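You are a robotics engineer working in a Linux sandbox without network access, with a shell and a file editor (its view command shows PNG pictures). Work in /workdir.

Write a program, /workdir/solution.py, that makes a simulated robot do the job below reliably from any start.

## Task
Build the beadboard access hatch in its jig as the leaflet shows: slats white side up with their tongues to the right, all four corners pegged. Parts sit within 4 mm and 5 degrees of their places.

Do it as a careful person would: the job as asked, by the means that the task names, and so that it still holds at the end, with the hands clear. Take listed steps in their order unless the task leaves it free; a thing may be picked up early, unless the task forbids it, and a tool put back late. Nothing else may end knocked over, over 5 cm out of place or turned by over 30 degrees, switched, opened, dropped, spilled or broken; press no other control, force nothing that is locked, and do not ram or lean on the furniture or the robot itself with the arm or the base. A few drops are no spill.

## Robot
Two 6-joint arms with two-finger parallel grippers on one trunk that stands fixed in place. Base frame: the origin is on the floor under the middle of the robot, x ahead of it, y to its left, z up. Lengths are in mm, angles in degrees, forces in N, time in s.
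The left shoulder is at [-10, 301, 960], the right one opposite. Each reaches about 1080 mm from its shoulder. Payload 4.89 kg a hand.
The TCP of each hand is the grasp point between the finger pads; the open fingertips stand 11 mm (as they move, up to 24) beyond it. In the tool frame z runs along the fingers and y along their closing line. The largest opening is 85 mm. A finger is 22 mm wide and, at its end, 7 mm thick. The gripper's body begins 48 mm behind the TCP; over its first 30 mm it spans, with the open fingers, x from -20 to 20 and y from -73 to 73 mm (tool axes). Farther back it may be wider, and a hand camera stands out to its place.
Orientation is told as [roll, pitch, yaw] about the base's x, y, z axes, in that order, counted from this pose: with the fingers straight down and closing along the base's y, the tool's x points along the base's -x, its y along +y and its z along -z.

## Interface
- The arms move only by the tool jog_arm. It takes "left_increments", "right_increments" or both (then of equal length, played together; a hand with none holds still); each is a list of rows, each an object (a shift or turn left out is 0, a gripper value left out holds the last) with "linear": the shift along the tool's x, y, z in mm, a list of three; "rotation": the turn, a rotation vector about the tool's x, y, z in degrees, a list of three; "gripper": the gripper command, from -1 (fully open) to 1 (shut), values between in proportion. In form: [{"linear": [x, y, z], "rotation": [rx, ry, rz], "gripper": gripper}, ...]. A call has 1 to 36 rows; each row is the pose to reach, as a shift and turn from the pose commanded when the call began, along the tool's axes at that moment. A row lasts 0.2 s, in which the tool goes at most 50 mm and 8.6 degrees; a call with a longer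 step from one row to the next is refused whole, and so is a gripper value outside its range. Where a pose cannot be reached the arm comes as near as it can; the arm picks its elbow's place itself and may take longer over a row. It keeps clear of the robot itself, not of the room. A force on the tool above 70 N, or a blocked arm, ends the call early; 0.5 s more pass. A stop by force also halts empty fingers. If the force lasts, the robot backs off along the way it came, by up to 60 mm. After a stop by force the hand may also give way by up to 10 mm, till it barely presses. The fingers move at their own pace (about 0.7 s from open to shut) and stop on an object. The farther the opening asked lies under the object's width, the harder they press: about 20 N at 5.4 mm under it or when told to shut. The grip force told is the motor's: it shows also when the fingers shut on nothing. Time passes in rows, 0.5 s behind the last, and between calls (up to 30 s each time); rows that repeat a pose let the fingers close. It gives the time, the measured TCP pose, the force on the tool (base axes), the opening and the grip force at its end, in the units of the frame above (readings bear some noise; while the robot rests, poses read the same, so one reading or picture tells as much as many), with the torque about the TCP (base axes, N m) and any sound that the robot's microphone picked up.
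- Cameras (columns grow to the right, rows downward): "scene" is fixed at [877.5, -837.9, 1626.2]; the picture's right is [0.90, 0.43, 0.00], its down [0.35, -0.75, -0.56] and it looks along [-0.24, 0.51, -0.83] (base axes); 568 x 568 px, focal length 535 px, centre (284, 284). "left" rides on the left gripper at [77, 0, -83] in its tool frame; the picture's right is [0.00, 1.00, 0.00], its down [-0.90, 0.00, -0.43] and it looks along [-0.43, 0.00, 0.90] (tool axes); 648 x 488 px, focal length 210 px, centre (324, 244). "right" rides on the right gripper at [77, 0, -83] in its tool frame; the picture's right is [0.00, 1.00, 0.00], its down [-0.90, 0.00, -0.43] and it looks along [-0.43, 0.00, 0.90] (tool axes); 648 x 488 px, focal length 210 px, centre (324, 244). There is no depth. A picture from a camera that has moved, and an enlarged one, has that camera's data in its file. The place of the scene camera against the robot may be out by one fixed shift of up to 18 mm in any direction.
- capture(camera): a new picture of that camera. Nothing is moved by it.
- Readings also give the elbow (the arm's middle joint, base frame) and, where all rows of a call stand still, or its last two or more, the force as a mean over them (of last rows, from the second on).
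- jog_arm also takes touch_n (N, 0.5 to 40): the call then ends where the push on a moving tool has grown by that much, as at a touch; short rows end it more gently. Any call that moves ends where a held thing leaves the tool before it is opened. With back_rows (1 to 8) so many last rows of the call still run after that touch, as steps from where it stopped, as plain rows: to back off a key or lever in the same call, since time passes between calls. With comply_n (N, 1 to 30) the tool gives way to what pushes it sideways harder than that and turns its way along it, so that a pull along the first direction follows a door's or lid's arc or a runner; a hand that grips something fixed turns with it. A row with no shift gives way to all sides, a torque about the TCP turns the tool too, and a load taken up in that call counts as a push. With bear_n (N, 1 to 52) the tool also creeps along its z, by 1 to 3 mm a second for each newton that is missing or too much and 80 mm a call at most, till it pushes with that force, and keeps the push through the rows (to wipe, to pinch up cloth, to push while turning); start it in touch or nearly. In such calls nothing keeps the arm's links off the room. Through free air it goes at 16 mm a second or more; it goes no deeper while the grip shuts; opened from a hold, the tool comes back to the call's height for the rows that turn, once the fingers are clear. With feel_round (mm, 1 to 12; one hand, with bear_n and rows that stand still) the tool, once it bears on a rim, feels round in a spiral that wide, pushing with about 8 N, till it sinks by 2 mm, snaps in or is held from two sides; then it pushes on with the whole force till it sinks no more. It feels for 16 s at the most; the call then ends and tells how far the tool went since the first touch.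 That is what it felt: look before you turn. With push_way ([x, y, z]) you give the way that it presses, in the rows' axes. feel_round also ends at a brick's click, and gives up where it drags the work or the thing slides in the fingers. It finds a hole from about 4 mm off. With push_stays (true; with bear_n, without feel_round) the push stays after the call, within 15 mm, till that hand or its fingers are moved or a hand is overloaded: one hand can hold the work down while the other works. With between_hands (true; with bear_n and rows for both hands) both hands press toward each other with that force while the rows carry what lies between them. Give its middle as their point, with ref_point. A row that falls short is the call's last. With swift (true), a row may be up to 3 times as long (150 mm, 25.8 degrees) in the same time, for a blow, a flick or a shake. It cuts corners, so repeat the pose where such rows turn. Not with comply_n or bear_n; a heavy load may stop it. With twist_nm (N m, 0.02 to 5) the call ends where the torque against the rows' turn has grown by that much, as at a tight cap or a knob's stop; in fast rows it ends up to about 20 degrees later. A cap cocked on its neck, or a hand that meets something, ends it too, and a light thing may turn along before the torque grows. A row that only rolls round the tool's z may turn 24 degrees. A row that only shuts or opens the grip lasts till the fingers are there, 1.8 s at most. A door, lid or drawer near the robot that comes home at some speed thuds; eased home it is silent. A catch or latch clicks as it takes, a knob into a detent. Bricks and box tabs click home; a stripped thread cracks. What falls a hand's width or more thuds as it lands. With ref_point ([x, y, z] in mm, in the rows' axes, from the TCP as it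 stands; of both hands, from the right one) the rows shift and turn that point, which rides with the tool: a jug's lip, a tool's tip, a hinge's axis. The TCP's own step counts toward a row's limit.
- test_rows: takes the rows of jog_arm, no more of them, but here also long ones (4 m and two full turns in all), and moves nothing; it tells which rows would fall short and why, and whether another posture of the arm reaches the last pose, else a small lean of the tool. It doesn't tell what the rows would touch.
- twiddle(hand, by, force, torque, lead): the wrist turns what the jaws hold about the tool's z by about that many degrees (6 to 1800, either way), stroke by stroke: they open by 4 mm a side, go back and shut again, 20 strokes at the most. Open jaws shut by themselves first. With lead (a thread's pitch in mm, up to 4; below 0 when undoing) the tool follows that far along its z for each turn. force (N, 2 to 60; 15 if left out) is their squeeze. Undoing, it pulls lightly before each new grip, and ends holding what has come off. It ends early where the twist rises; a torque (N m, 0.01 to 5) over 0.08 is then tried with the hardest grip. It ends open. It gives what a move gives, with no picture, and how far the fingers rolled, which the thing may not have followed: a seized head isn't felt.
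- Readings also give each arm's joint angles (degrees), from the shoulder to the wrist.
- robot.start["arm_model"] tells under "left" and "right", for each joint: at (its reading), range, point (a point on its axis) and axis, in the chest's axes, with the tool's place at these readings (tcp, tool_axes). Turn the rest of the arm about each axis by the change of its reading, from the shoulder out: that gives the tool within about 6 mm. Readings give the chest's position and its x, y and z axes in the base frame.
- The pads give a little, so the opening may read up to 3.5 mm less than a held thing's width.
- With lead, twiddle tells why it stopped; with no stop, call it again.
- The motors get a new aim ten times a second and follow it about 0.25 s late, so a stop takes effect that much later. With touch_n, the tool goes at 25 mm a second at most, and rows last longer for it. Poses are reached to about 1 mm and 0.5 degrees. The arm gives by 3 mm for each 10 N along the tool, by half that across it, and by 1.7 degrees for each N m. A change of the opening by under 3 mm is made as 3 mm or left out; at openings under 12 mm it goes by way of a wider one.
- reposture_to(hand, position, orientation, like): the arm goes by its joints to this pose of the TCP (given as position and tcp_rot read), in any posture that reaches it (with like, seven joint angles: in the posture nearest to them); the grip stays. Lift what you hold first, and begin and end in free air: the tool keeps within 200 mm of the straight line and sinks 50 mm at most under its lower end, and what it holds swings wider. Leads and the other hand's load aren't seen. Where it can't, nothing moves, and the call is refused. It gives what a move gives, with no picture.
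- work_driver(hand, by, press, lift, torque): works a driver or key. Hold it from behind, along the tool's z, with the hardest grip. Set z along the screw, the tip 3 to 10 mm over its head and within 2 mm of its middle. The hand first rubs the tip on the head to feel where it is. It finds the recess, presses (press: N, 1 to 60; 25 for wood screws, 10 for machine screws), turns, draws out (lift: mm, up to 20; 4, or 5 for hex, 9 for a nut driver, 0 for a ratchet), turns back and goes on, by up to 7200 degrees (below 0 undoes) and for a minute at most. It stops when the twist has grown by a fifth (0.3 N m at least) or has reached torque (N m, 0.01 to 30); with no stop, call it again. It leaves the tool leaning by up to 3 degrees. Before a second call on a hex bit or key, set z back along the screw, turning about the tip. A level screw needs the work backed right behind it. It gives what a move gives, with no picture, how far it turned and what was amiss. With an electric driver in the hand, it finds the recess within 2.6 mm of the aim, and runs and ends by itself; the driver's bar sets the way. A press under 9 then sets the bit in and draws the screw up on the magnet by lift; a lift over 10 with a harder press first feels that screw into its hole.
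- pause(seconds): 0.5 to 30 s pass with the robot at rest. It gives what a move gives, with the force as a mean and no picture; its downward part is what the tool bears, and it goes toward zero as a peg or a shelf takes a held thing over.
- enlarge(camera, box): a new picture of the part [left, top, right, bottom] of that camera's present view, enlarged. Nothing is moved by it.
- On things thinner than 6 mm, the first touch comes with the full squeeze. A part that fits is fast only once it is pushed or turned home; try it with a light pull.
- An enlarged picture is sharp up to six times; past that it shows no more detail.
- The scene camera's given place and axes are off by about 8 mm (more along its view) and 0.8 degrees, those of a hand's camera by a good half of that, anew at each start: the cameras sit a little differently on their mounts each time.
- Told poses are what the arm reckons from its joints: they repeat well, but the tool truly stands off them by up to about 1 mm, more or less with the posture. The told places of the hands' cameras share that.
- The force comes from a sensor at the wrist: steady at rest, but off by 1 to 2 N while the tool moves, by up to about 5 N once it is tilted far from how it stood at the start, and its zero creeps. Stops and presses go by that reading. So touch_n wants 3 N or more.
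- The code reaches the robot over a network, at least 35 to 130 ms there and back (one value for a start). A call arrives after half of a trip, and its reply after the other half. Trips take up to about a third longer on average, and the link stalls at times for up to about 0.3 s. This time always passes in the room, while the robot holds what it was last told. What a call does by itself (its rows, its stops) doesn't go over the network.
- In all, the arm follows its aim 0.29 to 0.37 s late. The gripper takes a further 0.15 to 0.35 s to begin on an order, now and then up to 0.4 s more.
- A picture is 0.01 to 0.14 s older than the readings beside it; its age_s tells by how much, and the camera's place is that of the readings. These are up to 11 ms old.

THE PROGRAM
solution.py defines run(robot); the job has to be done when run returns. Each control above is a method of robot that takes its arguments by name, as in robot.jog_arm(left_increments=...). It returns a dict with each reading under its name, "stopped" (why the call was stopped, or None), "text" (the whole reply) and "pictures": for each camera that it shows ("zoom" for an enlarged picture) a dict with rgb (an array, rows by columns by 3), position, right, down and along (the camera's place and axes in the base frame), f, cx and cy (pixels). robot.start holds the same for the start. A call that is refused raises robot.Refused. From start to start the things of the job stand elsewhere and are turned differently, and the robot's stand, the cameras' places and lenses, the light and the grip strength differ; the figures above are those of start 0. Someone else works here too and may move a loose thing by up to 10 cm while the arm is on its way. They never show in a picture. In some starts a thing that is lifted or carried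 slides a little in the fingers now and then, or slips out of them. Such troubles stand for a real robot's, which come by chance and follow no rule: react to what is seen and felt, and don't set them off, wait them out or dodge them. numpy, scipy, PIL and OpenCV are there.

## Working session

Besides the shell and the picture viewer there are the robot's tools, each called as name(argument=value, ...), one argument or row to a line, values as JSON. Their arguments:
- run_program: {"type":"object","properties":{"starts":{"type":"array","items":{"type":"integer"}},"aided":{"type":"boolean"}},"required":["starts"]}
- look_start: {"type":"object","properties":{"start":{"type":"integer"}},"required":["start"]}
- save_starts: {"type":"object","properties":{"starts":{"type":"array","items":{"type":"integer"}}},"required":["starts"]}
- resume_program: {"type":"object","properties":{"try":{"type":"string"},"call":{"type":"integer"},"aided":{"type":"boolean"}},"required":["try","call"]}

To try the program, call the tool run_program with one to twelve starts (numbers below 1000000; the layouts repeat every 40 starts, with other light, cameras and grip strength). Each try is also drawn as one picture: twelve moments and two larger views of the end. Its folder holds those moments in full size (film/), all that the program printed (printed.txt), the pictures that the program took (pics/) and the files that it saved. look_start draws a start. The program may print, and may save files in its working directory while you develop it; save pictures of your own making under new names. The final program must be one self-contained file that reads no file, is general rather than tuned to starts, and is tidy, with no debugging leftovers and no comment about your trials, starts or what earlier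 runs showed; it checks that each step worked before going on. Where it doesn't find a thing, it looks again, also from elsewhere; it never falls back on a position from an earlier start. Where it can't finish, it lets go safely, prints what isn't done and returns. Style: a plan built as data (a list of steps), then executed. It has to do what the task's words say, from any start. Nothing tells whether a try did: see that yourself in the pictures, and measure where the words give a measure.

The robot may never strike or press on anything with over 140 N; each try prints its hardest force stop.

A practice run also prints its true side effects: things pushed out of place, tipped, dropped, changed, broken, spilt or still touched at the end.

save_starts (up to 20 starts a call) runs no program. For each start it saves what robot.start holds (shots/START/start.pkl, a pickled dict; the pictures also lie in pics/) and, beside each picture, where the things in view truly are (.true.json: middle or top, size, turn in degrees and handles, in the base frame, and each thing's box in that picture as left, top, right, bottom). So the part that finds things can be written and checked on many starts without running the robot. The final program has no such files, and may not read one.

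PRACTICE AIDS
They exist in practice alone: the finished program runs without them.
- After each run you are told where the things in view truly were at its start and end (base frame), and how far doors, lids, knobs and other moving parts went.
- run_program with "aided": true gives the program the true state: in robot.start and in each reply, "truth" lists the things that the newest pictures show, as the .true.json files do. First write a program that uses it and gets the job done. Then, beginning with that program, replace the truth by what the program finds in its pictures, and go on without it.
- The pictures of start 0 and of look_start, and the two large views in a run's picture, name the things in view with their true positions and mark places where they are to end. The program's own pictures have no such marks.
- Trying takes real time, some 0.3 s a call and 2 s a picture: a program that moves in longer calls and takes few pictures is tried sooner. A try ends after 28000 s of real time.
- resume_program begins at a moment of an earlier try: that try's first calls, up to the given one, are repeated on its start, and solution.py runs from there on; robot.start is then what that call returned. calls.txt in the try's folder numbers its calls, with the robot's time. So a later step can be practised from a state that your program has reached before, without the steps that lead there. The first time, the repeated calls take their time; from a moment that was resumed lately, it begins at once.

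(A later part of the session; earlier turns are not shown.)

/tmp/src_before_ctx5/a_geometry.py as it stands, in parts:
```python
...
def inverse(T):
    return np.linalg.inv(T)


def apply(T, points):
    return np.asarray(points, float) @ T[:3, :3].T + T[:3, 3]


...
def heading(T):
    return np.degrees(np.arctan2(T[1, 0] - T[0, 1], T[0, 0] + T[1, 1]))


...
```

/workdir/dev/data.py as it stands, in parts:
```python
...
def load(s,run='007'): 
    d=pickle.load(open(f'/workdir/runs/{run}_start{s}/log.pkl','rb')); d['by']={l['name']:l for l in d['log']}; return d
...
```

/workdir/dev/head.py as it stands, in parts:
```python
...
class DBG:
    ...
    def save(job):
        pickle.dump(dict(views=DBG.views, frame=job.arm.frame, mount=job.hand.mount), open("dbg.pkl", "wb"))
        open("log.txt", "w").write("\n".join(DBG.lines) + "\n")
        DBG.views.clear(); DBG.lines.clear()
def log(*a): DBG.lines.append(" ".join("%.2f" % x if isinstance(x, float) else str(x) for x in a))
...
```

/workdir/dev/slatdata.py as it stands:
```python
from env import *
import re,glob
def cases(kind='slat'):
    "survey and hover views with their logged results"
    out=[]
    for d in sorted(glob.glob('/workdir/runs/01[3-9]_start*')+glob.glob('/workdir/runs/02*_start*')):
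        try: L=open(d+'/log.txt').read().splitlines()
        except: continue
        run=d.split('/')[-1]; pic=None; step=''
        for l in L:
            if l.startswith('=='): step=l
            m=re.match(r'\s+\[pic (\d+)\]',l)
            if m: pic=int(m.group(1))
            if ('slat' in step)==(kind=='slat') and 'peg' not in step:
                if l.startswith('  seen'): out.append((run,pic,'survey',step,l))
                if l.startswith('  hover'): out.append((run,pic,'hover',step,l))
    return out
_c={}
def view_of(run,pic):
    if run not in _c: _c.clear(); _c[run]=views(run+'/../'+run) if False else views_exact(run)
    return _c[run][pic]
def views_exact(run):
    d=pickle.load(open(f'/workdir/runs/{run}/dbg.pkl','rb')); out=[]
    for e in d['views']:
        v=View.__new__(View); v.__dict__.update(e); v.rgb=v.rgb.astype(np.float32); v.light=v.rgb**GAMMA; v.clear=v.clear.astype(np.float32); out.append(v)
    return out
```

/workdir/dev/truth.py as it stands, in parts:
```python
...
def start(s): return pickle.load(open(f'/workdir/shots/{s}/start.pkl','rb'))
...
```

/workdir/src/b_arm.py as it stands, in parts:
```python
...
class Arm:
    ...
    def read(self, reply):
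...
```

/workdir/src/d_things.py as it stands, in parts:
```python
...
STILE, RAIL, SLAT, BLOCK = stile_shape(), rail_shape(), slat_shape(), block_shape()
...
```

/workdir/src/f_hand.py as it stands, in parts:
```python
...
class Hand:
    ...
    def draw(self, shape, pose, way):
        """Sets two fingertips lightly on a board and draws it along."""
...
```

run_program(
  starts=[18,19,20,22,23,24,26,28],
  aided=true,
)

```text
start 18: the program ran to its end; ended at 921 s after 423 calls; force stops 0; side effects: none; picture: runs/018_start18/film.png
truly, at the start (base frame, mm): grooved stile middle [491.0, -69.0, 752.0], turned -136.0 degrees; tenoned rail middle [543.0, 113.0, 752.0], turned -48.0 degrees; grooved stile middle [557.0, 0.0, 752.0], turned 45.0 degrees; tenoned rail middle [647.0, 145.0, 752.0], turned -59.0 degrees; beadboard slat middle [872.0, -423.0, 754.0], turned 50.0 degrees; button peg middle [680.0, -212.0, 757.0], turned -148.0 degrees; beadboard slat middle [967.0, -412.0, 755.0], turned 45.0 degrees; button peg middle [611.0, -267.0, 757.0], turned -148.0 degrees; beadboard slat middle [1021.0, -358.0, 755.0], turned 45.0 degrees; button peg middle [756.0, -329.0, 757.0], turned -53.0 degrees; beadboard slat middle [1076.0, -303.0, 755.0], turned 45.0 degrees; button peg middle [716.0, -239.0, 757.0], turned 124.0 degrees; leaflet middle [877.0, 162.0, 873.0], turned -46.0 degrees
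truly, at the end (base frame, mm): grooved stile middle [719.0, -55.0, 764.0], turned -45.0 degrees; tenoned rail middle [730.0, -189.0, 764.0], turned -45.0 degrees; grooved stile middle [834.0, -186.0, 788.0], turned 120.0 degrees; tenoned rail middle [854.0, -65.0, 764.0], turned 135.0 degrees; beadboard slat middle [746.0, -82.0, 764.0], turned -45.0 degrees; button peg middle [680.0, -212.0, 757.0], turned -148.0 degrees; beadboard slat middle [777.0, -111.0, 764.0], turned -45.0 degrees; button peg middle [611.0, -267.0, 757.0], turned -148.0 degrees; beadboard slat middle [807.0, -141.0, 764.0], turned -45.0 degrees; button peg middle [756.0, -329.0, 757.0], turned -53.0 degrees; beadboard slat middle [836.0, -171.0, 764.0], turned -45.0 degrees; button peg middle [716.0, -239.0, 757.0], turned 124.0 degrees; leaflet middle [877.0, 162.0, 873.0], turned -46.0 degrees; finished sample shelf middle [1245.0, -226.0, 792.0], turned 135.0 degrees
Trouble with 'lay the left stile into the jig': injected drop
Trouble with 'slide the near rail into the left stile': the fingers met something beside the rail
Trouble with 'slide the near rail into the left stile': injected drop
Trouble with 'slide the far rail into the left stile': injected drop
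Trouble with 'slide the first slat into the grooves': injected drop
Trouble with 'slide the second slat into the grooves': injected drop
Trouble with 'slide the third slat into the grooves': injected drop
Trouble with 'slide the third slat into the grooves': the slat does not go down into the jig
Trouble with 'slide the fourth slat into the grooves': injected drop
Trouble with 'slide the right stile onto the tenons': injected drop
Trouble with 'slide the right stile onto the tenons': the stile is not where it was seen
Trouble with 'slide the right stile onto the tenons': the stile is not where it was seen
Trouble with 'slide the right stile onto the tenons': the stile is not where it was seen
Trouble with 'slide the right stile onto the tenons': the stile is not where it was seen
Trouble with 'slide the right stile onto the tenons': the stile is not where it was seen
Trouble with 'slide the right stile onto the tenons': the stile is not where it was seen
Trouble with 'slide the right stile onto the tenons': the stile is not where it was seen
Not done: slide the right stile onto the tenons

start 19: the program ran to its end; ended at 1571 s after 511 calls; force stops 0; side effects: none; picture: runs/018_start19/film.png
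truly, at the start (base frame, mm): grooved stile middle [476.0, -144.0, 752.0], turned 51.0 degrees; tenoned rail middle [536.0, 41.0, 752.0], turned -45.0 degrees; grooved stile middle [445.0, 24.0, 752.0], turned -144.0 degrees; tenoned rail middle [629.0, 131.0, 752.0], turned 151.0 degrees; beadboard slat middle [877.0, -502.0, 755.0], turned 45.0 degrees; button peg middle [580.0, -292.0, 757.0], turned -75.0 degrees; beadboard slat middle [931.0, -447.0, 755.0], turned 45.0 degrees; button peg middle [626.0, -238.0, 757.0], turned -55.0 degrees; beadboard slat middle [986.0, -393.0, 755.0], turned 45.0 degrees; button peg middle [696.0, -290.0, 757.0], turned 23.0 degrees; beadboard slat middle [1037.0, -342.0, 755.0], turned 46.0 degrees; button peg middle [735.0, -422.0, 757.0], turned -109.0 degrees; leaflet middle [878.0, 115.0, 873.0], turned -45.0 degrees
truly, at the end (base frame, mm): grooved stile middle [489.0, -137.0, 763.0], turned -132.0 degrees; tenoned rail middle [695.0, -224.0, 764.0], turned -45.0 degrees; grooved stile middle [684.0, -90.0, 764.0], turned -45.0 degrees; tenoned rail middle [819.0, -100.0, 764.0], turned 135.0 degrees; beadboard slat middle [712.0, -116.0, 764.0], turned -45.0 degrees; button peg middle [580.0, -292.0, 757.0], turned -75.0 degrees; beadboard slat middle [741.0, -146.0, 764.0], turned -45.0 degrees; button peg middle [626.0, -238.0, 757.0], turned -55.0 degrees; beadboard slat middle [771.0, -176.0, 764.0], turned -45.0 degrees; button peg middle [696.0, -290.0, 757.0], turned 23.0 degrees; beadboard slat middle [801.0, -206.0, 764.0], turned -45.0 degrees; button peg middle [735.0, -422.0, 757.0], turned -109.0 degrees
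Trouble with 'lay the left stile into the jig': injected drop
Trouble with 'lay the left stile into the jig': the stile is not where it was seen
Trouble with 'lay the left stile into the jig': the stile is not where it was seen
Trouble with 'lay the left stile into the jig': the stile is not where it was seen
Trouble with 'lay the left stile into the jig': the stile is not where it was seen
Trouble with 'lay the left stile into the jig': the stile is not where it was seen
Trouble with 'lay the left stile into the jig': the stile is not where it was seen
Trouble with 'slide the near rail into the left stile': injected drop
Trouble with 'slide the far rail into the left stile': injected drop
Trouble with 'slide the first slat into the grooves': injected drop
Trouble with 'slide the first slat into the grooves': the hand was stopped on its way: stopped in row 4 (right hand): the held thing left the tool; the commanded pose is now the measured one
Trouble with 'slide the second slat into the grooves': injected drop
Trouble with 'slide the third slat into the grooves': injected drop
Trouble with 'slide the fourth slat into the grooves': injected drop
Trouble with 'slide the right stile onto the tenons': the stile is not where it was seen
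Trouble with 'slide the right stile onto the tenons': the stile is not where it was seen
Trouble with 'slide the right stile onto the tenons': the stile is not where it was seen
Trouble with 'slide the right stile onto the tenons': the stile is not where it was seen
Trouble with 'slide the right stile onto the tenons': the stile is not where it was seen
Trouble with 'slide the right stile onto the tenons': no loose stile was found
Trouble with 'slide the right stile onto the tenons': the stile is not where it was seen
Trouble with 'slide the right stile onto the tenons': the stile is not where it was seen
Not done: slide the right stile onto the tenons

start 20: the program ran to its end; ended at 979 s after 414 calls; force stops 0; side effects: none; picture: runs/018_start20/film.png
truly, at the start (base frame, mm): grooved stile middle [499.0, -140.0, 752.0], turned 52.0 degrees; tenoned rail middle [529.0, 49.0, 752.0], turned -42.0 degrees; grooved stile middle [482.0, 1.0, 752.0], turned 45.0 degrees; tenoned rail middle [541.0, 153.0, 752.0], turned 131.0 degrees; beadboard slat middle [877.0, -502.0, 755.0], turned 45.0 degrees; button peg middle [675.0, -276.0, 757.0], turned -79.0 degrees; beadboard slat middle [931.0, -447.0, 755.0], turned 45.0 degrees; button peg middle [621.0, -273.0, 762.0], turned -45.0 degrees; beadboard slat middle [986.0, -393.0, 755.0], turned 45.0 degrees; button peg middle [784.0, -423.0, 757.0], turned -31.0 degrees; beadboard slat middle [1040.0, -338.0, 755.0], turned 45.0 degrees; button peg middle [816.0, -392.0, 757.0], turned 119.0 degrees; leaflet middle [875.0, 103.0, 873.0], turned -46.0 degrees
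truly, at the end (base frame, mm): grooved stile middle [684.0, -90.0, 764.0], turned -45.0 degrees; tenoned rail middle [695.0, -224.0, 764.0], turned -45.0 degrees; grooved stile middle [701.0, -151.0, 788.0], turned 98.0 degrees; tenoned rail middle [819.0, -100.0, 764.0], turned 135.0 degrees; beadboard slat middle [711.0, -117.0, 764.0], turned -45.0 degrees; button peg middle [675.0, -276.0, 757.0], turned -79.0 degrees; beadboard slat middle [741.0, -146.0, 764.0], turned -45.0 degrees; button peg middle [621.0, -273.0, 762.0], turned -45.0 degrees; beadboard slat middle [771.0, -176.0, 764.0], turned -45.0 degrees; button peg middle [783.0, -417.0, 746.0], turned 8.0 degrees; beadboard slat middle [801.0, -206.0, 764.0], turned -45.0 degrees; button peg middle [853.0, -372.0, 757.0], turned 117.0 degrees; leaflet middle [875.0, 103.0, 873.0], turned -46.0 degrees
Trouble with 'lay the left stile into the jig': injected drop
Trouble with 'slide the near rail into the left stile': injected drop
Trouble with 'slide the far rail into the left stile': injected drop
Trouble with 'slide the first slat into the grooves': injected drop
Trouble with 'slide the second slat into the grooves': injected drop
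Trouble with 'slide the second slat into the grooves': the slat is not where it was seen
Trouble with 'slide the second slat into the grooves': the slat is not where it was seen
Trouble with 'slide the third slat into the grooves': injected drop
Trouble with 'slide the fourth slat into the grooves': injected drop
Trouble with 'slide the right stile onto the tenons': injected drop
Trouble with 'slide the right stile onto the tenons': the stile is not where it was seen
Trouble with 'slide the right stile onto the tenons': the stile is not where it was seen
Trouble with 'slide the right stile onto the tenons': the stile is not where it was seen
Trouble with 'slide the right stile onto the tenons': the stile is not where it was seen
Trouble with 'slide the right stile onto the tenons': the stile is not where it was seen
Trouble with 'slide the right stile onto the tenons': the stile is not where it was seen
Trouble with 'slide the right stile onto the tenons': the stile is not where it was seen
Not done: slide the right stile onto the tenons

start 22: the program ran to its end; ended at 1141 s after 440 calls; force stops 0; side effects: none; picture: runs/018_start22/film.png
truly, at the start (base frame, mm): grooved stile middle [463.0, -63.0, 752.0], turned 45.0 degrees; tenoned rail middle [580.0, 65.0, 752.0], turned -51.0 degrees; grooved stile middle [494.0, 36.0, 752.0], turned 49.0 degrees; tenoned rail middle [669.0, 107.0, 752.0], turned -56.0 degrees; beadboard slat middle [866.0, -432.0, 754.0], turned 40.0 degrees; button peg middle [653.0, -192.0, 757.0], turned 61.0 degrees; beadboard slat middle [967.0, -412.0, 755.0], turned 45.0 degrees; button peg middle [771.0, -304.0, 757.0], turned 45.0 degrees; beadboard slat middle [1021.0, -357.0, 755.0], turned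 45.0 degrees; button peg middle [748.0, -356.0, 757.0], turned 172.0 degrees; beadboard slat middle [1062.0, -231.0, 754.0], turned 36.0 degrees; button peg middle [808.0, -340.0, 757.0], turned -80.0 degrees; leaflet middle [909.0, 114.0, 873.0], turned -42.0 degrees
truly, at the end (base frame, mm): grooved stile middle [719.0, -55.0, 764.0], turned -45.0 degrees; tenoned rail middle [730.0, -189.0, 764.0], turned -45.0 degrees; grooved stile middle [643.0, -61.0, 780.0], turned 90.0 degrees; tenoned rail middle [854.0, -65.0, 764.0], turned -45.0 degrees; beadboard slat middle [746.0, -82.0, 764.0], turned -45.0 degrees; button peg middle [653.0, -192.0, 757.0], turned 61.0 degrees; beadboard slat middle [776.0, -112.0, 764.0], turned -45.0 degrees; button peg middle [771.0, -304.0, 757.0], turned 45.0 degrees; beadboard slat middle [806.0, -142.0, 764.0], turned -45.0 degrees; button peg middle [748.0, -356.0, 757.0], turned 172.0 degrees; beadboard slat middle [836.0, -171.0, 764.0], turned -45.0 degrees; button peg middle [718.0, -332.0, 746.0], turned -92.0 degrees; leaflet middle [909.0, 114.0, 873.0], turned -42.0 degrees
Trouble with 'lay the left stile into the jig': injected drop
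Trouble with 'slide the near rail into the left stile': injected drop
Trouble with 'slide the far rail into the left stile': injected drop
Trouble with 'slide the first slat into the grooves': injected drop
Trouble with 'slide the second slat into the grooves': injected drop
Trouble with 'slide the third slat into the grooves': injected drop
Trouble with 'slide the third slat into the grooves': the hand was stopped on its way: stopped in row 6 (right hand): the held thing left the tool; the commanded pose is now the measured one
Trouble with 'slide the fourth slat into the grooves': injected drop
Trouble with 'slide the right stile onto the tenons': injected drop
Trouble with 'slide the right stile onto the tenons': the stile is not where it was seen
Trouble with 'slide the right stile onto the tenons': the stile is not where it was seen
Trouble with 'slide the right stile onto the tenons': no loose stile was found
Trouble with 'slide the right stile onto the tenons': the stile is not where it was seen
Trouble with 'slide the right stile onto the tenons': no loose stile was found
Trouble with 'slide the right stile onto the tenons': the stile is not where it was seen
Trouble with 'slide the right stile onto the tenons': the stile is not where it was seen
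Not done: slide the right stile onto the tenons

start 23: the program ran to its end; ended at 1038 s after 449 calls; force stops 0; side effects: none; picture: runs/018_start23/film.png
truly, at the start (base frame, mm): grooved stile middle [489.0, -63.0, 752.0], turned 46.0 degrees; tenoned rail middle [542.0, 118.0, 752.0], turned -43.0 degrees; grooved stile middle [507.0, 46.0, 752.0], turned 43.0 degrees; tenoned rail middle [601.0, 166.0, 752.0], turned -44.0 degrees; beadboard slat middle [912.0, -466.0, 755.0], turned 45.0 degrees; button peg middle [569.0, -229.0, 757.0], turned -117.0 degrees; beadboard slat middle [967.0, -412.0, 755.0], turned 45.0 degrees; button peg middle [689.0, -214.0, 757.0], turned 145.0 degrees; beadboard slat middle [1021.0, -357.0, 755.0], turned 45.0 degrees; button peg middle [810.0, -381.0, 757.0], turned -175.0 degrees; beadboard slat middle [1076.0, -303.0, 755.0], turned 45.0 degrees; button peg middle [618.0, -267.0, 757.0], turned -178.0 degrees; leaflet middle [915.0, 111.0, 873.0], turned -39.0 degrees
truly, at the end (base frame, mm): grooved stile middle [719.0, -55.0, 764.0], turned -45.0 degrees; tenoned rail middle [730.0, -189.0, 764.0], turned -45.0 degrees; grooved stile middle [507.0, 46.0, 752.0], turned 43.0 degrees; tenoned rail middle [854.0, -65.0, 764.0], turned 135.0 degrees; beadboard slat middle [746.0, -81.0, 764.0], turned -45.0 degrees; button peg middle [569.0, -229.0, 757.0], turned -117.0 degrees; beadboard slat middle [777.0, -111.0, 764.0], turned -45.0 degrees; button peg middle [689.0, -214.0, 757.0], turned 145.0 degrees; beadboard slat middle [807.0, -141.0, 764.0], turned -45.0 degrees; button peg middle [810.0, -381.0, 757.0], turned -175.0 degrees; beadboard slat middle [862.0, -322.0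, 754.0], turned 86.0 degrees; button peg middle [618.0, -267.0, 757.0], turned -178.0 degrees; finished sample shelf middle [1245.0, -226.0, 792.0], turned 135.0 degrees; leaflet middle [915.0, 111.0, 873.0], turned -39.0 degrees
Trouble with 'lay the left stile into the jig': injected drop
Trouble with 'slide the near rail into the left stile': the rail is not where it was seen
Trouble with 'slide the near rail into the left stile': injected drop
Trouble with 'slide the far rail into the left stile': the rail is not where it was seen
Trouble with 'slide the far rail into the left stile': the rail is not where it was seen
Trouble with 'slide the far rail into the left stile': the rail is not where it was seen
Trouble with 'slide the far rail into the left stile': the rail is not where it was seen
Trouble with 'slide the far rail into the left stile': the rail is not where it was seen
Trouble with 'slide the far rail into the left stile': the rail is not where it was seen
Trouble with 'slide the far rail into the left stile': injected drop
Trouble with 'slide the first slat into the grooves': injected drop
Trouble with 'slide the first slat into the grooves': the slat does not go down into the jig
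Trouble with 'slide the second slat into the grooves': injected drop
Trouble with 'slide the third slat into the grooves': injected drop
Trouble with 'slide the fourth slat into the grooves': injected drop
Trouble with 'slide the fourth slat into the grooves': the fingers did not get the slat
Trouble with 'slide the fourth slat into the grooves': the fingers did not get the slat
Trouble with 'slide the fourth slat into the grooves': the slat is not where it was seen
Trouble with 'slide the fourth slat into the grooves': the fingers did not get the slat
Trouble with 'slide the fourth slat into the grooves': the slat is not where it was seen
Trouble with 'slide the fourth slat into the grooves': the fingers did not get the slat
Trouble with 'slide the fourth slat into the grooves': the fingers did not get the slat
Not done: slide the fourth slat into the grooves; slide the right stile onto the tenons

start 24: the program ran to its end; ended at 560 s after 171 calls; force stops 0; side effects: none; picture: runs/018_start24/film.png
truly, at the start (base frame, mm): grooved stile middle [459.0, -119.0, 752.0], turned 51.0 degrees; tenoned rail middle [545.0, 45.0, 752.0], turned -47.0 degrees; grooved stile middle [508.0, -43.0, 752.0], turned 36.0 degrees; tenoned rail middle [606.0, 99.0, 752.0], turned -47.0 degrees; beadboard slat middle [823.0, -479.0, 755.0], turned 44.0 degrees; button peg middle [595.0, -305.0, 757.0], turned 23.0 degrees; beadboard slat middle [931.0, -447.0, 755.0], turned 45.0 degrees; button peg middle [628.0, -333.0, 757.0], turned 98.0 degrees; beadboard slat middle [986.0, -393.0, 755.0], turned 45.0 degrees; button peg middle [829.0, -375.0, 757.0], turned 0.0 degrees; beadboard slat middle [1040.0, -338.0, 755.0], turned 45.0 degrees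; button peg middle [705.0, -301.0, 757.0], turned 106.0 degrees; leaflet middle [871.0, 119.0, 873.0], turned -36.0 degrees
truly, at the end (base frame, mm): grooved stile middle [684.0, -90.0, 764.0], turned -45.0 degrees; tenoned rail middle [694.0, -225.0, 764.0], turned -45.0 degrees; grooved stile middle [508.0, -43.0, 752.0], turned 36.0 degrees; tenoned rail middle [617.0, -25.0, 776.0], turned -136.0 degrees; beadboard slat middle [823.0, -479.0, 755.0], turned 44.0 degrees; button peg middle [595.0, -305.0, 757.0], turned 23.0 degrees; beadboard slat middle [931.0, -447.0, 755.0], turned 45.0 degrees; button peg middle [628.0, -333.0, 757.0], turned 98.0 degrees; beadboard slat middle [986.0, -393.0, 755.0], turned 45.0 degrees; button peg middle [829.0, -375.0, 757.0], turned 0.0 degrees; beadboard slat middle [1040.0, -338.0, 755.0], turned 45.0 degrees; button peg middle [705.0, -301.0, 757.0], turned 106.0 degrees; leaflet middle [871.0, 119.0, 873.0], turned -36.0 degrees
Trouble with 'lay the left stile into the jig': injected drop
Trouble with 'slide the near rail into the left stile': injected drop
Trouble with 'slide the far rail into the left stile': injected drop
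Trouble with 'slide the far rail into the left stile': the rail is not where it was seen
Trouble with 'slide the far rail into the left stile': the rail is not where it was seen
Trouble with 'slide the far rail into the left stile': the rail is not where it was seen
Trouble with 'slide the far rail into the left stile': the rail is not where it was seen
Trouble with 'slide the far rail into the left stile': the rail is not where it was seen
Trouble with 'slide the far rail into the left stile': the rail is not where it was seen
Trouble with 'slide the far rail into the left stile': no loose rail was found
Not done: slide the far rail into the left stile; slide the first slat into the grooves; slide the second slat into the grooves; slide the third slat into the grooves; slide the fourth slat into the grooves; slide the right stile onto the tenons

start 26: the program ran to its end; ended at 777 s after 375 calls; force stops 0; side effects: none; picture: runs/018_start26/film.png
truly, at the start (base frame, mm): grooved stile middle [452.0, -93.0, 752.0], turned 39.0 degrees; tenoned rail middle [536.0, 41.0, 752.0], turned -45.0 degrees; grooved stile middle [460.0, 17.0, 752.0], turned 49.0 degrees; tenoned rail middle [572.0, 105.0, 752.0], turned 131.0 degrees; beadboard slat middle [874.0, -507.0, 755.0], turned 46.0 degrees; button peg middle [535.0, -205.0, 757.0], turned -88.0 degrees; beadboard slat middle [931.0, -447.0, 755.0], turned 45.0 degrees; button peg middle [613.0, -220.0, 757.0], turned -64.0 degrees; beadboard slat middle [986.0, -393.0, 755.0], turned 45.0 degrees; button peg middle [597.0, -291.0, 757.0], turned -79.0 degrees; beadboard slat middle [1000.0, -297.0, 754.0], turned 38.0 degrees; button peg middle [672.0, -270.0, 757.0], turned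 60.0 degrees; leaflet middle [821.0, 109.0, 873.0], turned -46.0 degrees
truly, at the end (base frame, mm): grooved stile middle [684.0, -90.0, 764.0], turned -45.0 degrees; tenoned rail middle [694.0, -224.0, 764.0], turned -45.0 degrees; grooved stile middle [829.0, -234.0, 764.0], turned 135.0 degrees; tenoned rail middle [819.0, -100.0, 764.0], turned 135.0 degrees; beadboard slat middle [712.0, -116.0, 764.0], turned -45.0 degrees; button peg middle [572.0, -211.0, 757.0], turned -168.0 degrees; beadboard slat middle [742.0, -146.0, 764.0], turned -45.0 degrees; button peg middle [613.0, -220.0, 757.0], turned -64.0 degrees; beadboard slat middle [772.0, -176.0, 764.0], turned -45.0 degrees; button peg middle [597.0, -291.0, 757.0], turned -79.0 degrees; beadboard slat middle [802.0, -206.0, 764.0], turned -45.0 degrees; button peg middle [672.0, -270.0, 757.0], turned 60.0 degrees; leaflet middle [821.0, 109.0, 873.0], turned -46.0 degrees; finished sample shelf middle [1209.0, -261.0, 792.0], turned 135.0 degrees
Trouble with 'lay the left stile into the jig': injected drop
Trouble with 'lay the left stile into the jig': the hand was stopped on its way: stopped in row 15 (right hand): the held thing left the tool; the commanded pose is now the measured one
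Trouble with 'slide the near rail into the left stile': injected drop
Trouble with 'slide the far rail into the left stile': injected drop
Trouble with 'slide the first slat into the grooves': injected drop
Trouble with 'slide the second slat into the grooves': injected drop
Trouble with 'slide the third slat into the grooves': injected drop
Trouble with 'slide the fourth slat into the grooves': injected drop
Trouble with 'slide the right stile onto the tenons': injected drop

start 28: the program ran to its end; ended at 503 s after 244 calls; force stops 0; side effects: none; picture: runs/018_start28/film.png
truly, at the start (base frame, mm): grooved stile middle [417.0, -72.0, 752.0], turned 37.0 degrees; tenoned rail middle [599.0, 44.0, 752.0], turned -42.0 degrees; grooved stile middle [459.0, 15.0, 752.0], turned 42.0 degrees; tenoned rail middle [594.0, 164.0, 752.0], turned 136.0 degrees; beadboard slat middle [821.0, -475.0, 754.0], turned 45.0 degrees; button peg middle [552.0, -140.0, 757.0], turned 118.0 degrees; beadboard slat middle [931.0, -447.0, 755.0], turned 45.0 degrees; button peg middle [662.0, -269.0, 757.0], turned -74.0 degrees; beadboard slat middle [986.0, -393.0, 755.0], turned 45.0 degrees; button peg middle [836.0, -370.0, 757.0], turned 108.0 degrees; beadboard slat middle [1040.0, -338.0, 755.0], turned 45.0 degrees; button peg middle [707.0, -377.0, 757.0], turned -78.0 degrees; leaflet middle [887.0, 112.0, 873.0], turned -53.0 degrees
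truly, at the end (base frame, mm): grooved stile middle [685.0, -91.0, 768.0], turned -45.0 degrees; tenoned rail middle [701.0, -222.0, 771.0], turned -41.0 degrees; grooved stile middle [459.0, 15.0, 752.0], turned 42.0 degrees; tenoned rail middle [820.0, -101.0, 765.0], turned 135.0 degrees; beadboard slat middle [597.0, 161.0, 745.0], turned -134.0 degrees; button peg middle [552.0, -117.0, 746.0], turned -51.0 degrees; beadboard slat middle [931.0, -447.0, 755.0], turned 45.0 degrees; button peg middle [662.0, -269.0, 757.0], turned -74.0 degrees; beadboard slat middle [986.0, -393.0, 755.0], turned 45.0 degrees; button peg middle [849.0, -359.0, 746.0], turned 63.0 degrees; beadboard slat middle [1040.0, -338.0, 755.0], turned 45.0 degrees; button peg middle [707.0, -377.0, 757.0], turned -78.0 degrees; leaflet middle [887.0, 112.0, 873.0], turned -53.0 degrees
Trouble with 'lay the left stile into the jig': injected drop
Trouble with 'slide the near rail into the left stile': injected drop
Trouble with 'slide the far rail into the left stile': injected drop
Trouble with 'slide the first slat into the grooves': injected drop
Trouble with 'slide the first slat into the grooves': the fingers did not get the slat
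Trouble with 'slide the first slat into the grooves': the fingers met something beside the slat
Trouble with 'slide the first slat into the grooves': the slat does not go down into the jig
Trouble with 'slide the first slat into the grooves': the slat is not where it was seen
Trouble with 'slide the first slat into the grooves': the slat is not where it was seen
Trouble with 'slide the first slat into the grooves': the slat is not where it was seen
Trouble with 'slide the first slat into the grooves': the slat is not where it was seen
Not done: slide the first slat into the grooves; slide the second slat into the grooves; slide the third slat into the grooves; slide the fourth slat into the grooves; slide the right stile onto the tenons
```

```bash
cd /workdir/dev; cat > drops.py <<'E'
from slatdata import *
NAMES={'grooved stile':STILE,'tenoned rail':RAIL,'beadboard slat':SLAT}
SH={'stile':STILE,'rail':RAIL,'slat':SLAT}
_f={}
def frame_of(run):
    if run not in _f: _f[run]=pickle.load(open(f'/workdir/runs/{run}/dbg.pkl','rb'))['frame']
    return _f[run]
def true_boards(run,v):
    "loose boards: (shape, middle in jig frame, heading of long axis mod 180, tilt)"
    F=inverse(frame_of(run)); out=[]
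    T=v.truth['things'] if isinstance(v.truth,dict) else v.truth
    for t in T or []:
        if t['name'] in NAMES:
            c=apply(F,t['centre']); yaw=t['yaw']+heading(F)+(90 if t['size'][0]<t['size'][1] else 0)
            s=NAMES[t['name']]
            if not any(n==s.name and np.linalg.norm(apply(p,(0,0,s.size[2]/2))-c)<8 for n,p in v.built): out.append((s,c,yaw%180,t['tilt']))
    return out
def events(pattern):
    "(run, pic, step, line, after a drop?)"
    out=[]
    for d in sorted(glob.glob(f'/workdir/runs/{pattern}_start*')):
        run=d.split('/')[-1]; pic=None; step=''; drop=False
        for l in open(d+'/log.txt').read().splitlines():
            if l.startswith('=='): step=l; drop=False
            m=re.match(r'\s+\[pic (\d+)\]',l)
            if m: pic=int(m.group(1))
            if 'INJECTED' in l or 'left the tool' in l: drop=True
            if l.startswith('  seen') or l.startswith('  hover'):
                out.append((run,pic,step,l,drop)); drop=False
    return out
def shape_of(step): return SLAT if 'slat into' in step else RAIL if 'rail' in step else STILE
E
cat > /tmp/a.py <<'E'
import sys; sys.path.insert(0,'/workdir/dev')
from drops import *
ims=[]
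want={('018_start18','right stile'),('018_start19','lay the'),('018_start20','right stile'),('018_start22','right stile'),('018_start23','fourth'),('018_start24','far rail'),('018_start28','first slat'),('018_start23','near rail')}
for run,pic,step,l,drop in events('018'):
    if drop and any(run==r and w in step for r,w in want):
        v=view_of(run,pic); print(run,pic,step[:30],l[:150]); print('    ',[(s.name,c.round().tolist(),round(y),t) for s,c,y,t in true_boards(run,v) if s is shape_of(step)])
        ims.append(draw(v,[],1,False)[:340,50:600])
save(ims,2)
E
python3 /tmp/a.py
```

```text
018_start18 84 == slide the right stile onto    seen [('stile', 248.0, 0.0, -10.0, -105, 5), ('rail', 129.0, -185.0, -9.0, -3, 17)]
     [('stile', [197.0, -12.0, 36.0], 75, 0)]
018_start19 8 == lay the left stile into the   seen [('rail', -174.0, -13.0, -12.0, 180, 0), ('stile', -226.0, -89.0, -11.0, -9, 1)]
     [('stile', [-82.0, -172.0, 11.0], 3, 90), ('stile', [-227.0, -89.0, -0.0], 171, 0)]
018_start20 76 == slide the right stile onto    seen [('stile', 78.0, -31.0, 24.0, -127, 0)]
     [('stile', [78.0, -31.0, 36.0], 53, 0)]
018_start22 74 == slide the right stile onto    seen []
     [('stile', [-28.0, -58.0, 28.0], 45, 18)]
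018_start23 20 == slide the near rail into th   seen [('rail', 157.0, -87.0, 0.0, 179, 1), ('stile', -167.0, -80.0, -9.0, 178, 1), ('stile', 36.0, -2.0, 22.0, 90, 4)]
     [('rail', [157.0, -87.0, 13.0], 179, 0), ('rail', [-217.0, 73.0, 1.0], 1, 0)]
018_start23 87 == slide the fourth slat into    seen [('slat', 312.0, -89.0, -3.0, -138, 6)]
     [('slat', [312.0, -89.0, 3.0], 41, 8)]
018_start24 24 == slide the far rail into the   seen [('stile', -134.0, -91.0, -12.0, 171, 0)]
     [('rail', [-71.0, -2.0, 24.0], 89, 89)]
018_start28 35 == slide the first slat into t   seen [('slat', 447.0, -79.0, 2.0, -180, 2), ('slat', 289.0, -138.0, -4.0, -166, 21), ('slat', 449.0, -2.0, -1.0, -180, 1), ('slat', 442.0, 63.0, 10.
     [('slat', [289.0, -140.0, 1.0], 14, 22), ('slat', [449.0, -78.0, 3.0], 0, 0), ('slat', [450.0, -1.0, 3.0], 0, 0), ('slat', [449.0, 76.0, 3.0], 0, 0)]
```

View /tmp/m.png

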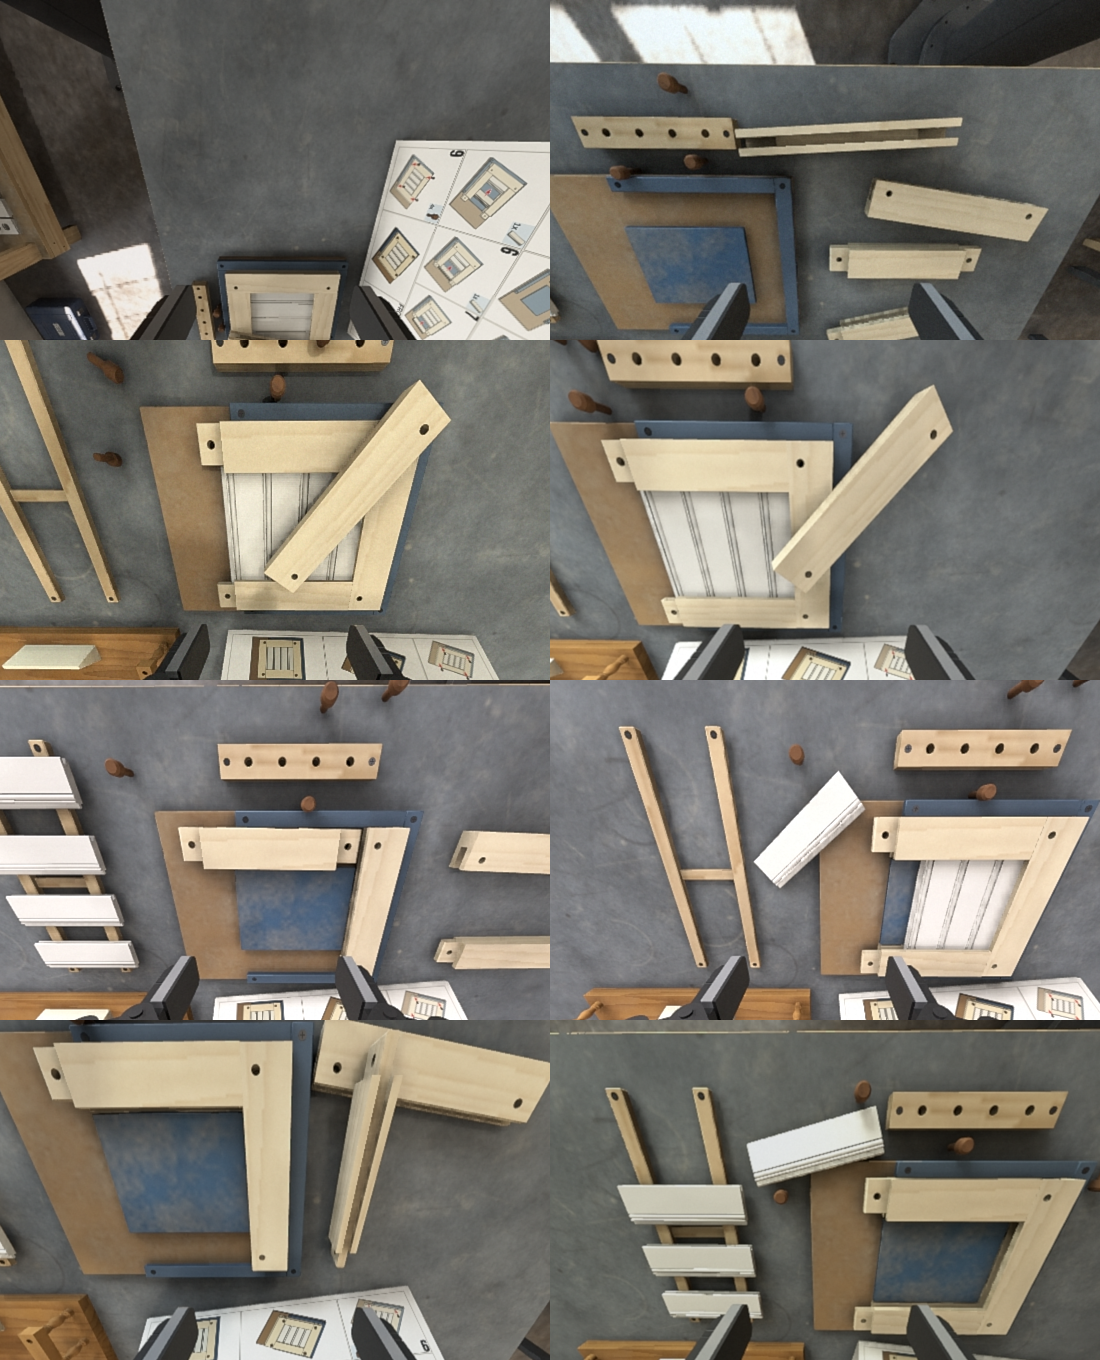

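```bash
cd /workdir; f(){ echo "### $1"; grep -v 'shows' runs/018_start$1/log.txt | cut -c1-170 | sed -n "/$2/,\$p" | sed -n '/INJECTED/,$p' | head -$3; }; f 20 'right stile' 8; grep -A1 '\[pic 77\]' runs/018_start20/log.txt; f 23 'fourth slat' 16; f 28 'first slat' 36; cd dev; cat > /tmp/a.py <<'E'
import sys; sys.path.insert(0,'/workdir/dev')
from drops import *
ims=[draw(view_of(r,p),[],1,False)[:400,50:600] for r,p in (('018_start20',77),('018_start23',88),('018_start28',36),('018_start28',38))]
save(ims,2)
E
python3 /tmp/a.py
```

```text
### 20
  INJECTED drop at [  73.18  -32.55   41.9     0.53    0.21 -127.48]
  TROUBLE injected drop [146.42 -20.26 106.62] 33.70
   [pic 76]
  seen [('stile', 78.0, -31.0, 24.0, -127, 0)]
   [pic 77]
  hover None [ 0.  0.  0.  0.  0. -0.] z 23.8 slope 0.1 3.90 (180, 0, 9) [  78.23  -31.34   23.84   -0.09    0.14 -127.28]
  TROUBLE the stile is not where it was seen [ 78.42 -31.31 111.12] 57.10
   [pic 78]
   [pic 77]
    shows stile 0.87 1.00 1.39 1.09
### 23
  INJECTED drop at [ 300.33  -86.64   41.98    0.38   -0.02 -147.52]
  TROUBLE injected drop [292.37 -76.4   95.18] 34.90
   [pic 87]
  seen [('slat', 312.0, -89.0, -3.0, -138, 6)]
   [pic 88]
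  hover slat [-0.21 -0.33  0.31 -2.64 -0.16  0.  ] z -2.3 slope 6.8 1.00 1.25 2.90 (0, -30, 9) [ 311.64  -89.02   -2.54   -7.25   -1.28 -138.31]
  grip 35.30 0.00 [-1.08  0.11  0.32] [-10.14 -10.98 -25.79  -0.63   1.43   3.09]
  TROUBLE the fingers did not get the slat [323.01 -64.5   67.78] 56.50
   [pic 89]
  seen [('slat', 312.0, -89.0, -2.0, -138, 6), ('slat', 88.0, 83.0, 22.0, -176, 6)]
   [pic 90]
  hover slat [-0.46 -1.02  0.07 -2.76  0.1   0.03] z -2.1 slope 6.9 1.00 1.25 2.90 (0, -30, 9) [ 311.87  -89.3    -2.13   -7.53   -1.37 -138.3 ]
  grip 35.30 0.20 [-0.74 -0.45  0.14] [ -9.93 -11.18 -25.69  -0.63   1.7    3.22]
  TROUBLE the fingers did not get the slat [322.87 -63.79  68.58] 56.50
   [pic 91]
  seen [('slat', 312.0, -89.0, -2.0, -138, 6), ('slat', 88.0, 83.0, 22.0, -176, 6)]
### 28
  INJECTED drop at [ 283.96 -131.32   48.32    0.28    0.94  157.68]
  TROUBLE injected drop [ 274.09 -102.68  101.08] 35.30
   [pic 35]
  seen [('slat', 447.0, -79.0, 2.0, -180, 2), ('slat', 289.0, -138.0, -4.0, -166, 21), ('slat', 449.0, -2.0, -1.0, -180, 1), ('slat', 442.0, 63.0, 10.0, -178, 5)]
   [pic 36]
  hover slat [ 0.6  -0.07 -0.62 -1.15 -0.22 -0.06] z -5.0 slope 22.1 1.00 1.25 1.86 (0, -30, 9) [ 289.29 -138.09   -4.41   -3.74   30.21 -163.69]
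  grip 35.60 0.20 [ 0.18 -0.07  5.28] [ 0.1  -1.04 -2.39  0.1   0.39 -0.16]
  TROUBLE the fingers did not get the slat [ 318.58 -133.29   33.58] 56.30
   [pic 37]
  seen [('slat', 448.0, -78.0, 1.0, -180, 1), ('slat', 289.0, -133.0, -2.0, -169, 26), ('slat', 448.0, -3.0, 1.0, -179, 2), ('slat', 456.0, 74.0, -1.0, -174, 8)]
   [pic 38]
  hover slat [ 0.69  0.96 -0.98 -0.7   0.22  0.13] z -3.2 slope 26.6 1.00 1.25 2.04 (0, -30, 9) [ 289.36 -132.58   -1.95   -4.38   37.75 -164.63]
  met 4.94 stopped in row 13 (right hand): the force on the tool changed by as much as was asked; the commanded pose now lies on the row's line, as far along as the tool 
  drawing 20 0 [-4.23 21.04] 1.31 [0.07 2.76 2.7 ]
    pressed 1.21 [-0.    2.12  4.8 ]
    drawn [-3.83 20.15  3.51] [ 0.   -1.98 11.1 ] None
  TROUBLE the fingers met something beside the slat [ 284.56 -113.57   67.98] 46.50
   [pic 39]
  seen [('slat', 286.0, -119.0, -1.0, -169, 1), ('slat', 449.0, -2.0, -1.0, -180, 1), ('slat', 448.0, -79.0, 1.0, -180, 1), ('slat', 438.0, 58.0, 18.0, -177, 7)]
   [pic 40]
  hover slat [-0.01 -0.05  0.43  1.26  0.12  0.05] z -0.1 slope 0.7 0.96 1.21 3.21 (0, 0, 9) [ 286.49 -118.79   -0.51    0.26    1.   -168.62]
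  grip 47.30 33.70 [ 0.38 -0.49  1.07] [ 0.38 -0.15 -0.46 -0.    0.1   0.  ]
   [pic 41]
  in hand [-0.1  -0.27 -0.65 -0.07  0.1  -0.05] 0.90 gap 47.30
   [pic 42]
  in hand [ 0.04 -0.57 -0.2   0.01 -0.24 -0.09] 1.00 gap 47.30
  lowered [-0.33 -0.32 11.25] -0.32 [0.21 0.35 1.9 ] [-0.12  0.06  0.  ]
   [pic 43]
  in hand [-2.25 -0.08  1.57 -0.19  9.59  0.55] 0.93 gap 47.30
  caught [-0.26 -2.56 12.84] pitch -9.90
  lowered [ 1.07 -0.45 20.31] -0.12 [0.42 0.85 2.1 ] [-0.25  0.06  0.01]
   [pic 44]
  in hand [-0.6  -0.03  0.32 -0.11  2.33  0.05] 1.00 gap 47.30
  caught [ 1.1  -1.05 20.63] pitch -2.38
  lowered [ 0.4  -0.05 20.3 ] 0.04 [0.35 1.34 1.4 ] [-0.16  0.06  0.01]
   [pic 45]
```

View /tmp/m.png

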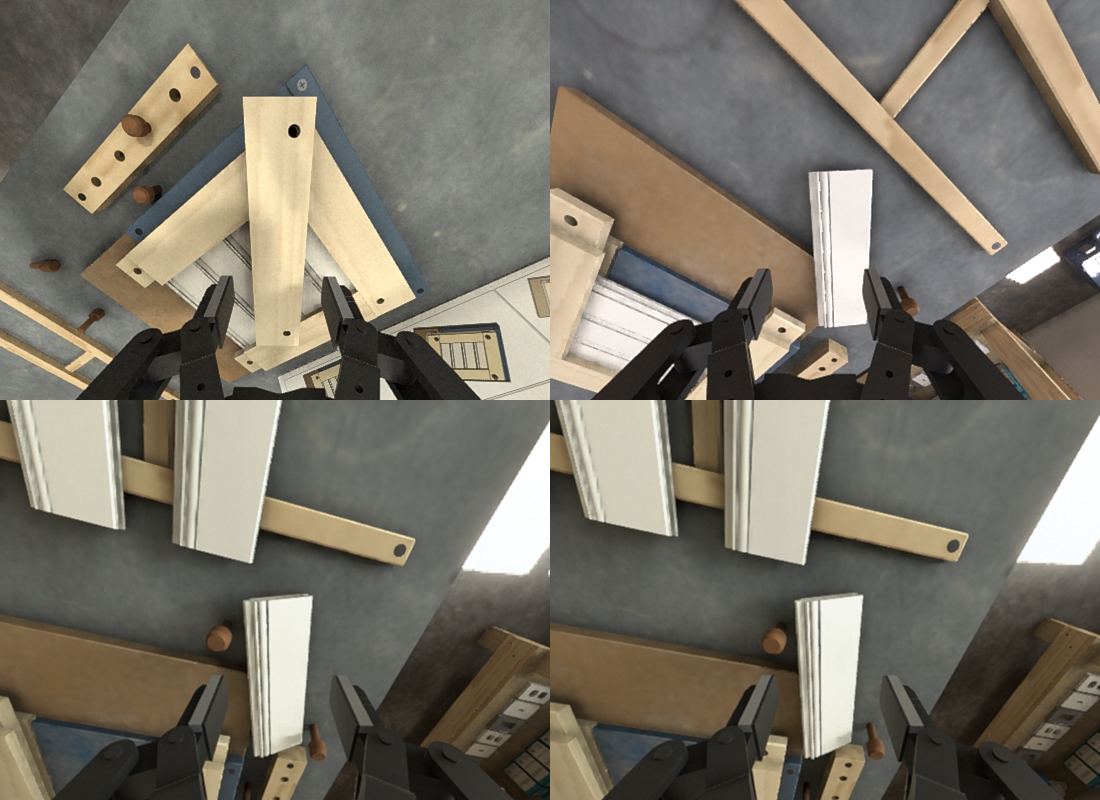

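```bash
cd /workdir; for d in runs/01[2-8]_start*; do [ -f $d/log.txt ] && awk -v d=${d#runs/} '/^==/{s=$0} /left the tool/{n=split($0,a,"["); match($0,/row [0-9]+/); print d, substr(s,4,28), substr($0,RSTART,RLENGTH), "[" a[n]}' $d/log.txt; done | cut -c1-110; ls -d runs/01[2-7]_start* | wc -l; python3 - <<'E'
import pickle
s=pickle.load(open('/workdir/shots/1/start.pkl','rb')); print(s['arm_model']['right']['range'])
E
```

```text
013_start57 slide in near rail row 4 [-67.55 -43.58  76.51] 33.30
013_start67 slide in slat 4 row 6 [ 11.14 -51.52  65.21] 35.20
014_start46 slide in slat 3 row 5 [ 308.54 -100.32   65.37] 35.10
015_start111 peg the far left corner row 8 [32.07 90.3  88.04] 0.00
015_start41 slide the first slat into th row 6 [ 297.08 -146.73   65.06] 35.20
015_start41 slide the fourth slat into t row 3 [448.33 -48.57  51.16] 35.20
016_start45 slide the second slat into t row 4 [ 451.   -135.55   52.19] 35.10
016_start45 slide the third slat into th row 18 [238.33   0.63  58.09] 35.10
016_start48 slide the third slat into th row 4 [350.41 -82.09  65.69] 35.30
017_start123 slide the third slat into th row 4 [ 450.06 -101.85   50.98] 35.20
017_start124 slide the first slat into th row 9 [ 284.26 -116.86   66.57] 35.30
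017_start131 slide the far rail into the  row 5 [19.36 86.49 76.49] 33.20
017_start135 slide the second slat into t row 7 [292.17 -69.33  65.39] 34.90
017_start136 lay the left stile into the  row 14 [22.57  0.32 68.3 ] 33.20
017_start136 lay the left stile into the  row 4 [-211.79  -81.31   53.6 ] 33.20
018_start19 slide the first slat into th row 4 [ 355.45 -157.49   48.29] 34.80
018_start22 slide the third slat into th row 6 [256.08 -15.35  66.18] 34.80
018_start26 lay the left stile into the  row 15 [22.59  0.32 69.39] 33.20
41
[[-170.0, 170.0], [-95.0, 112.0], [0.0, 0.0], [2.0, 164.0], [-66.0, 273.0], [-170.0, 170.0], [-175.0, 175.0]]
```

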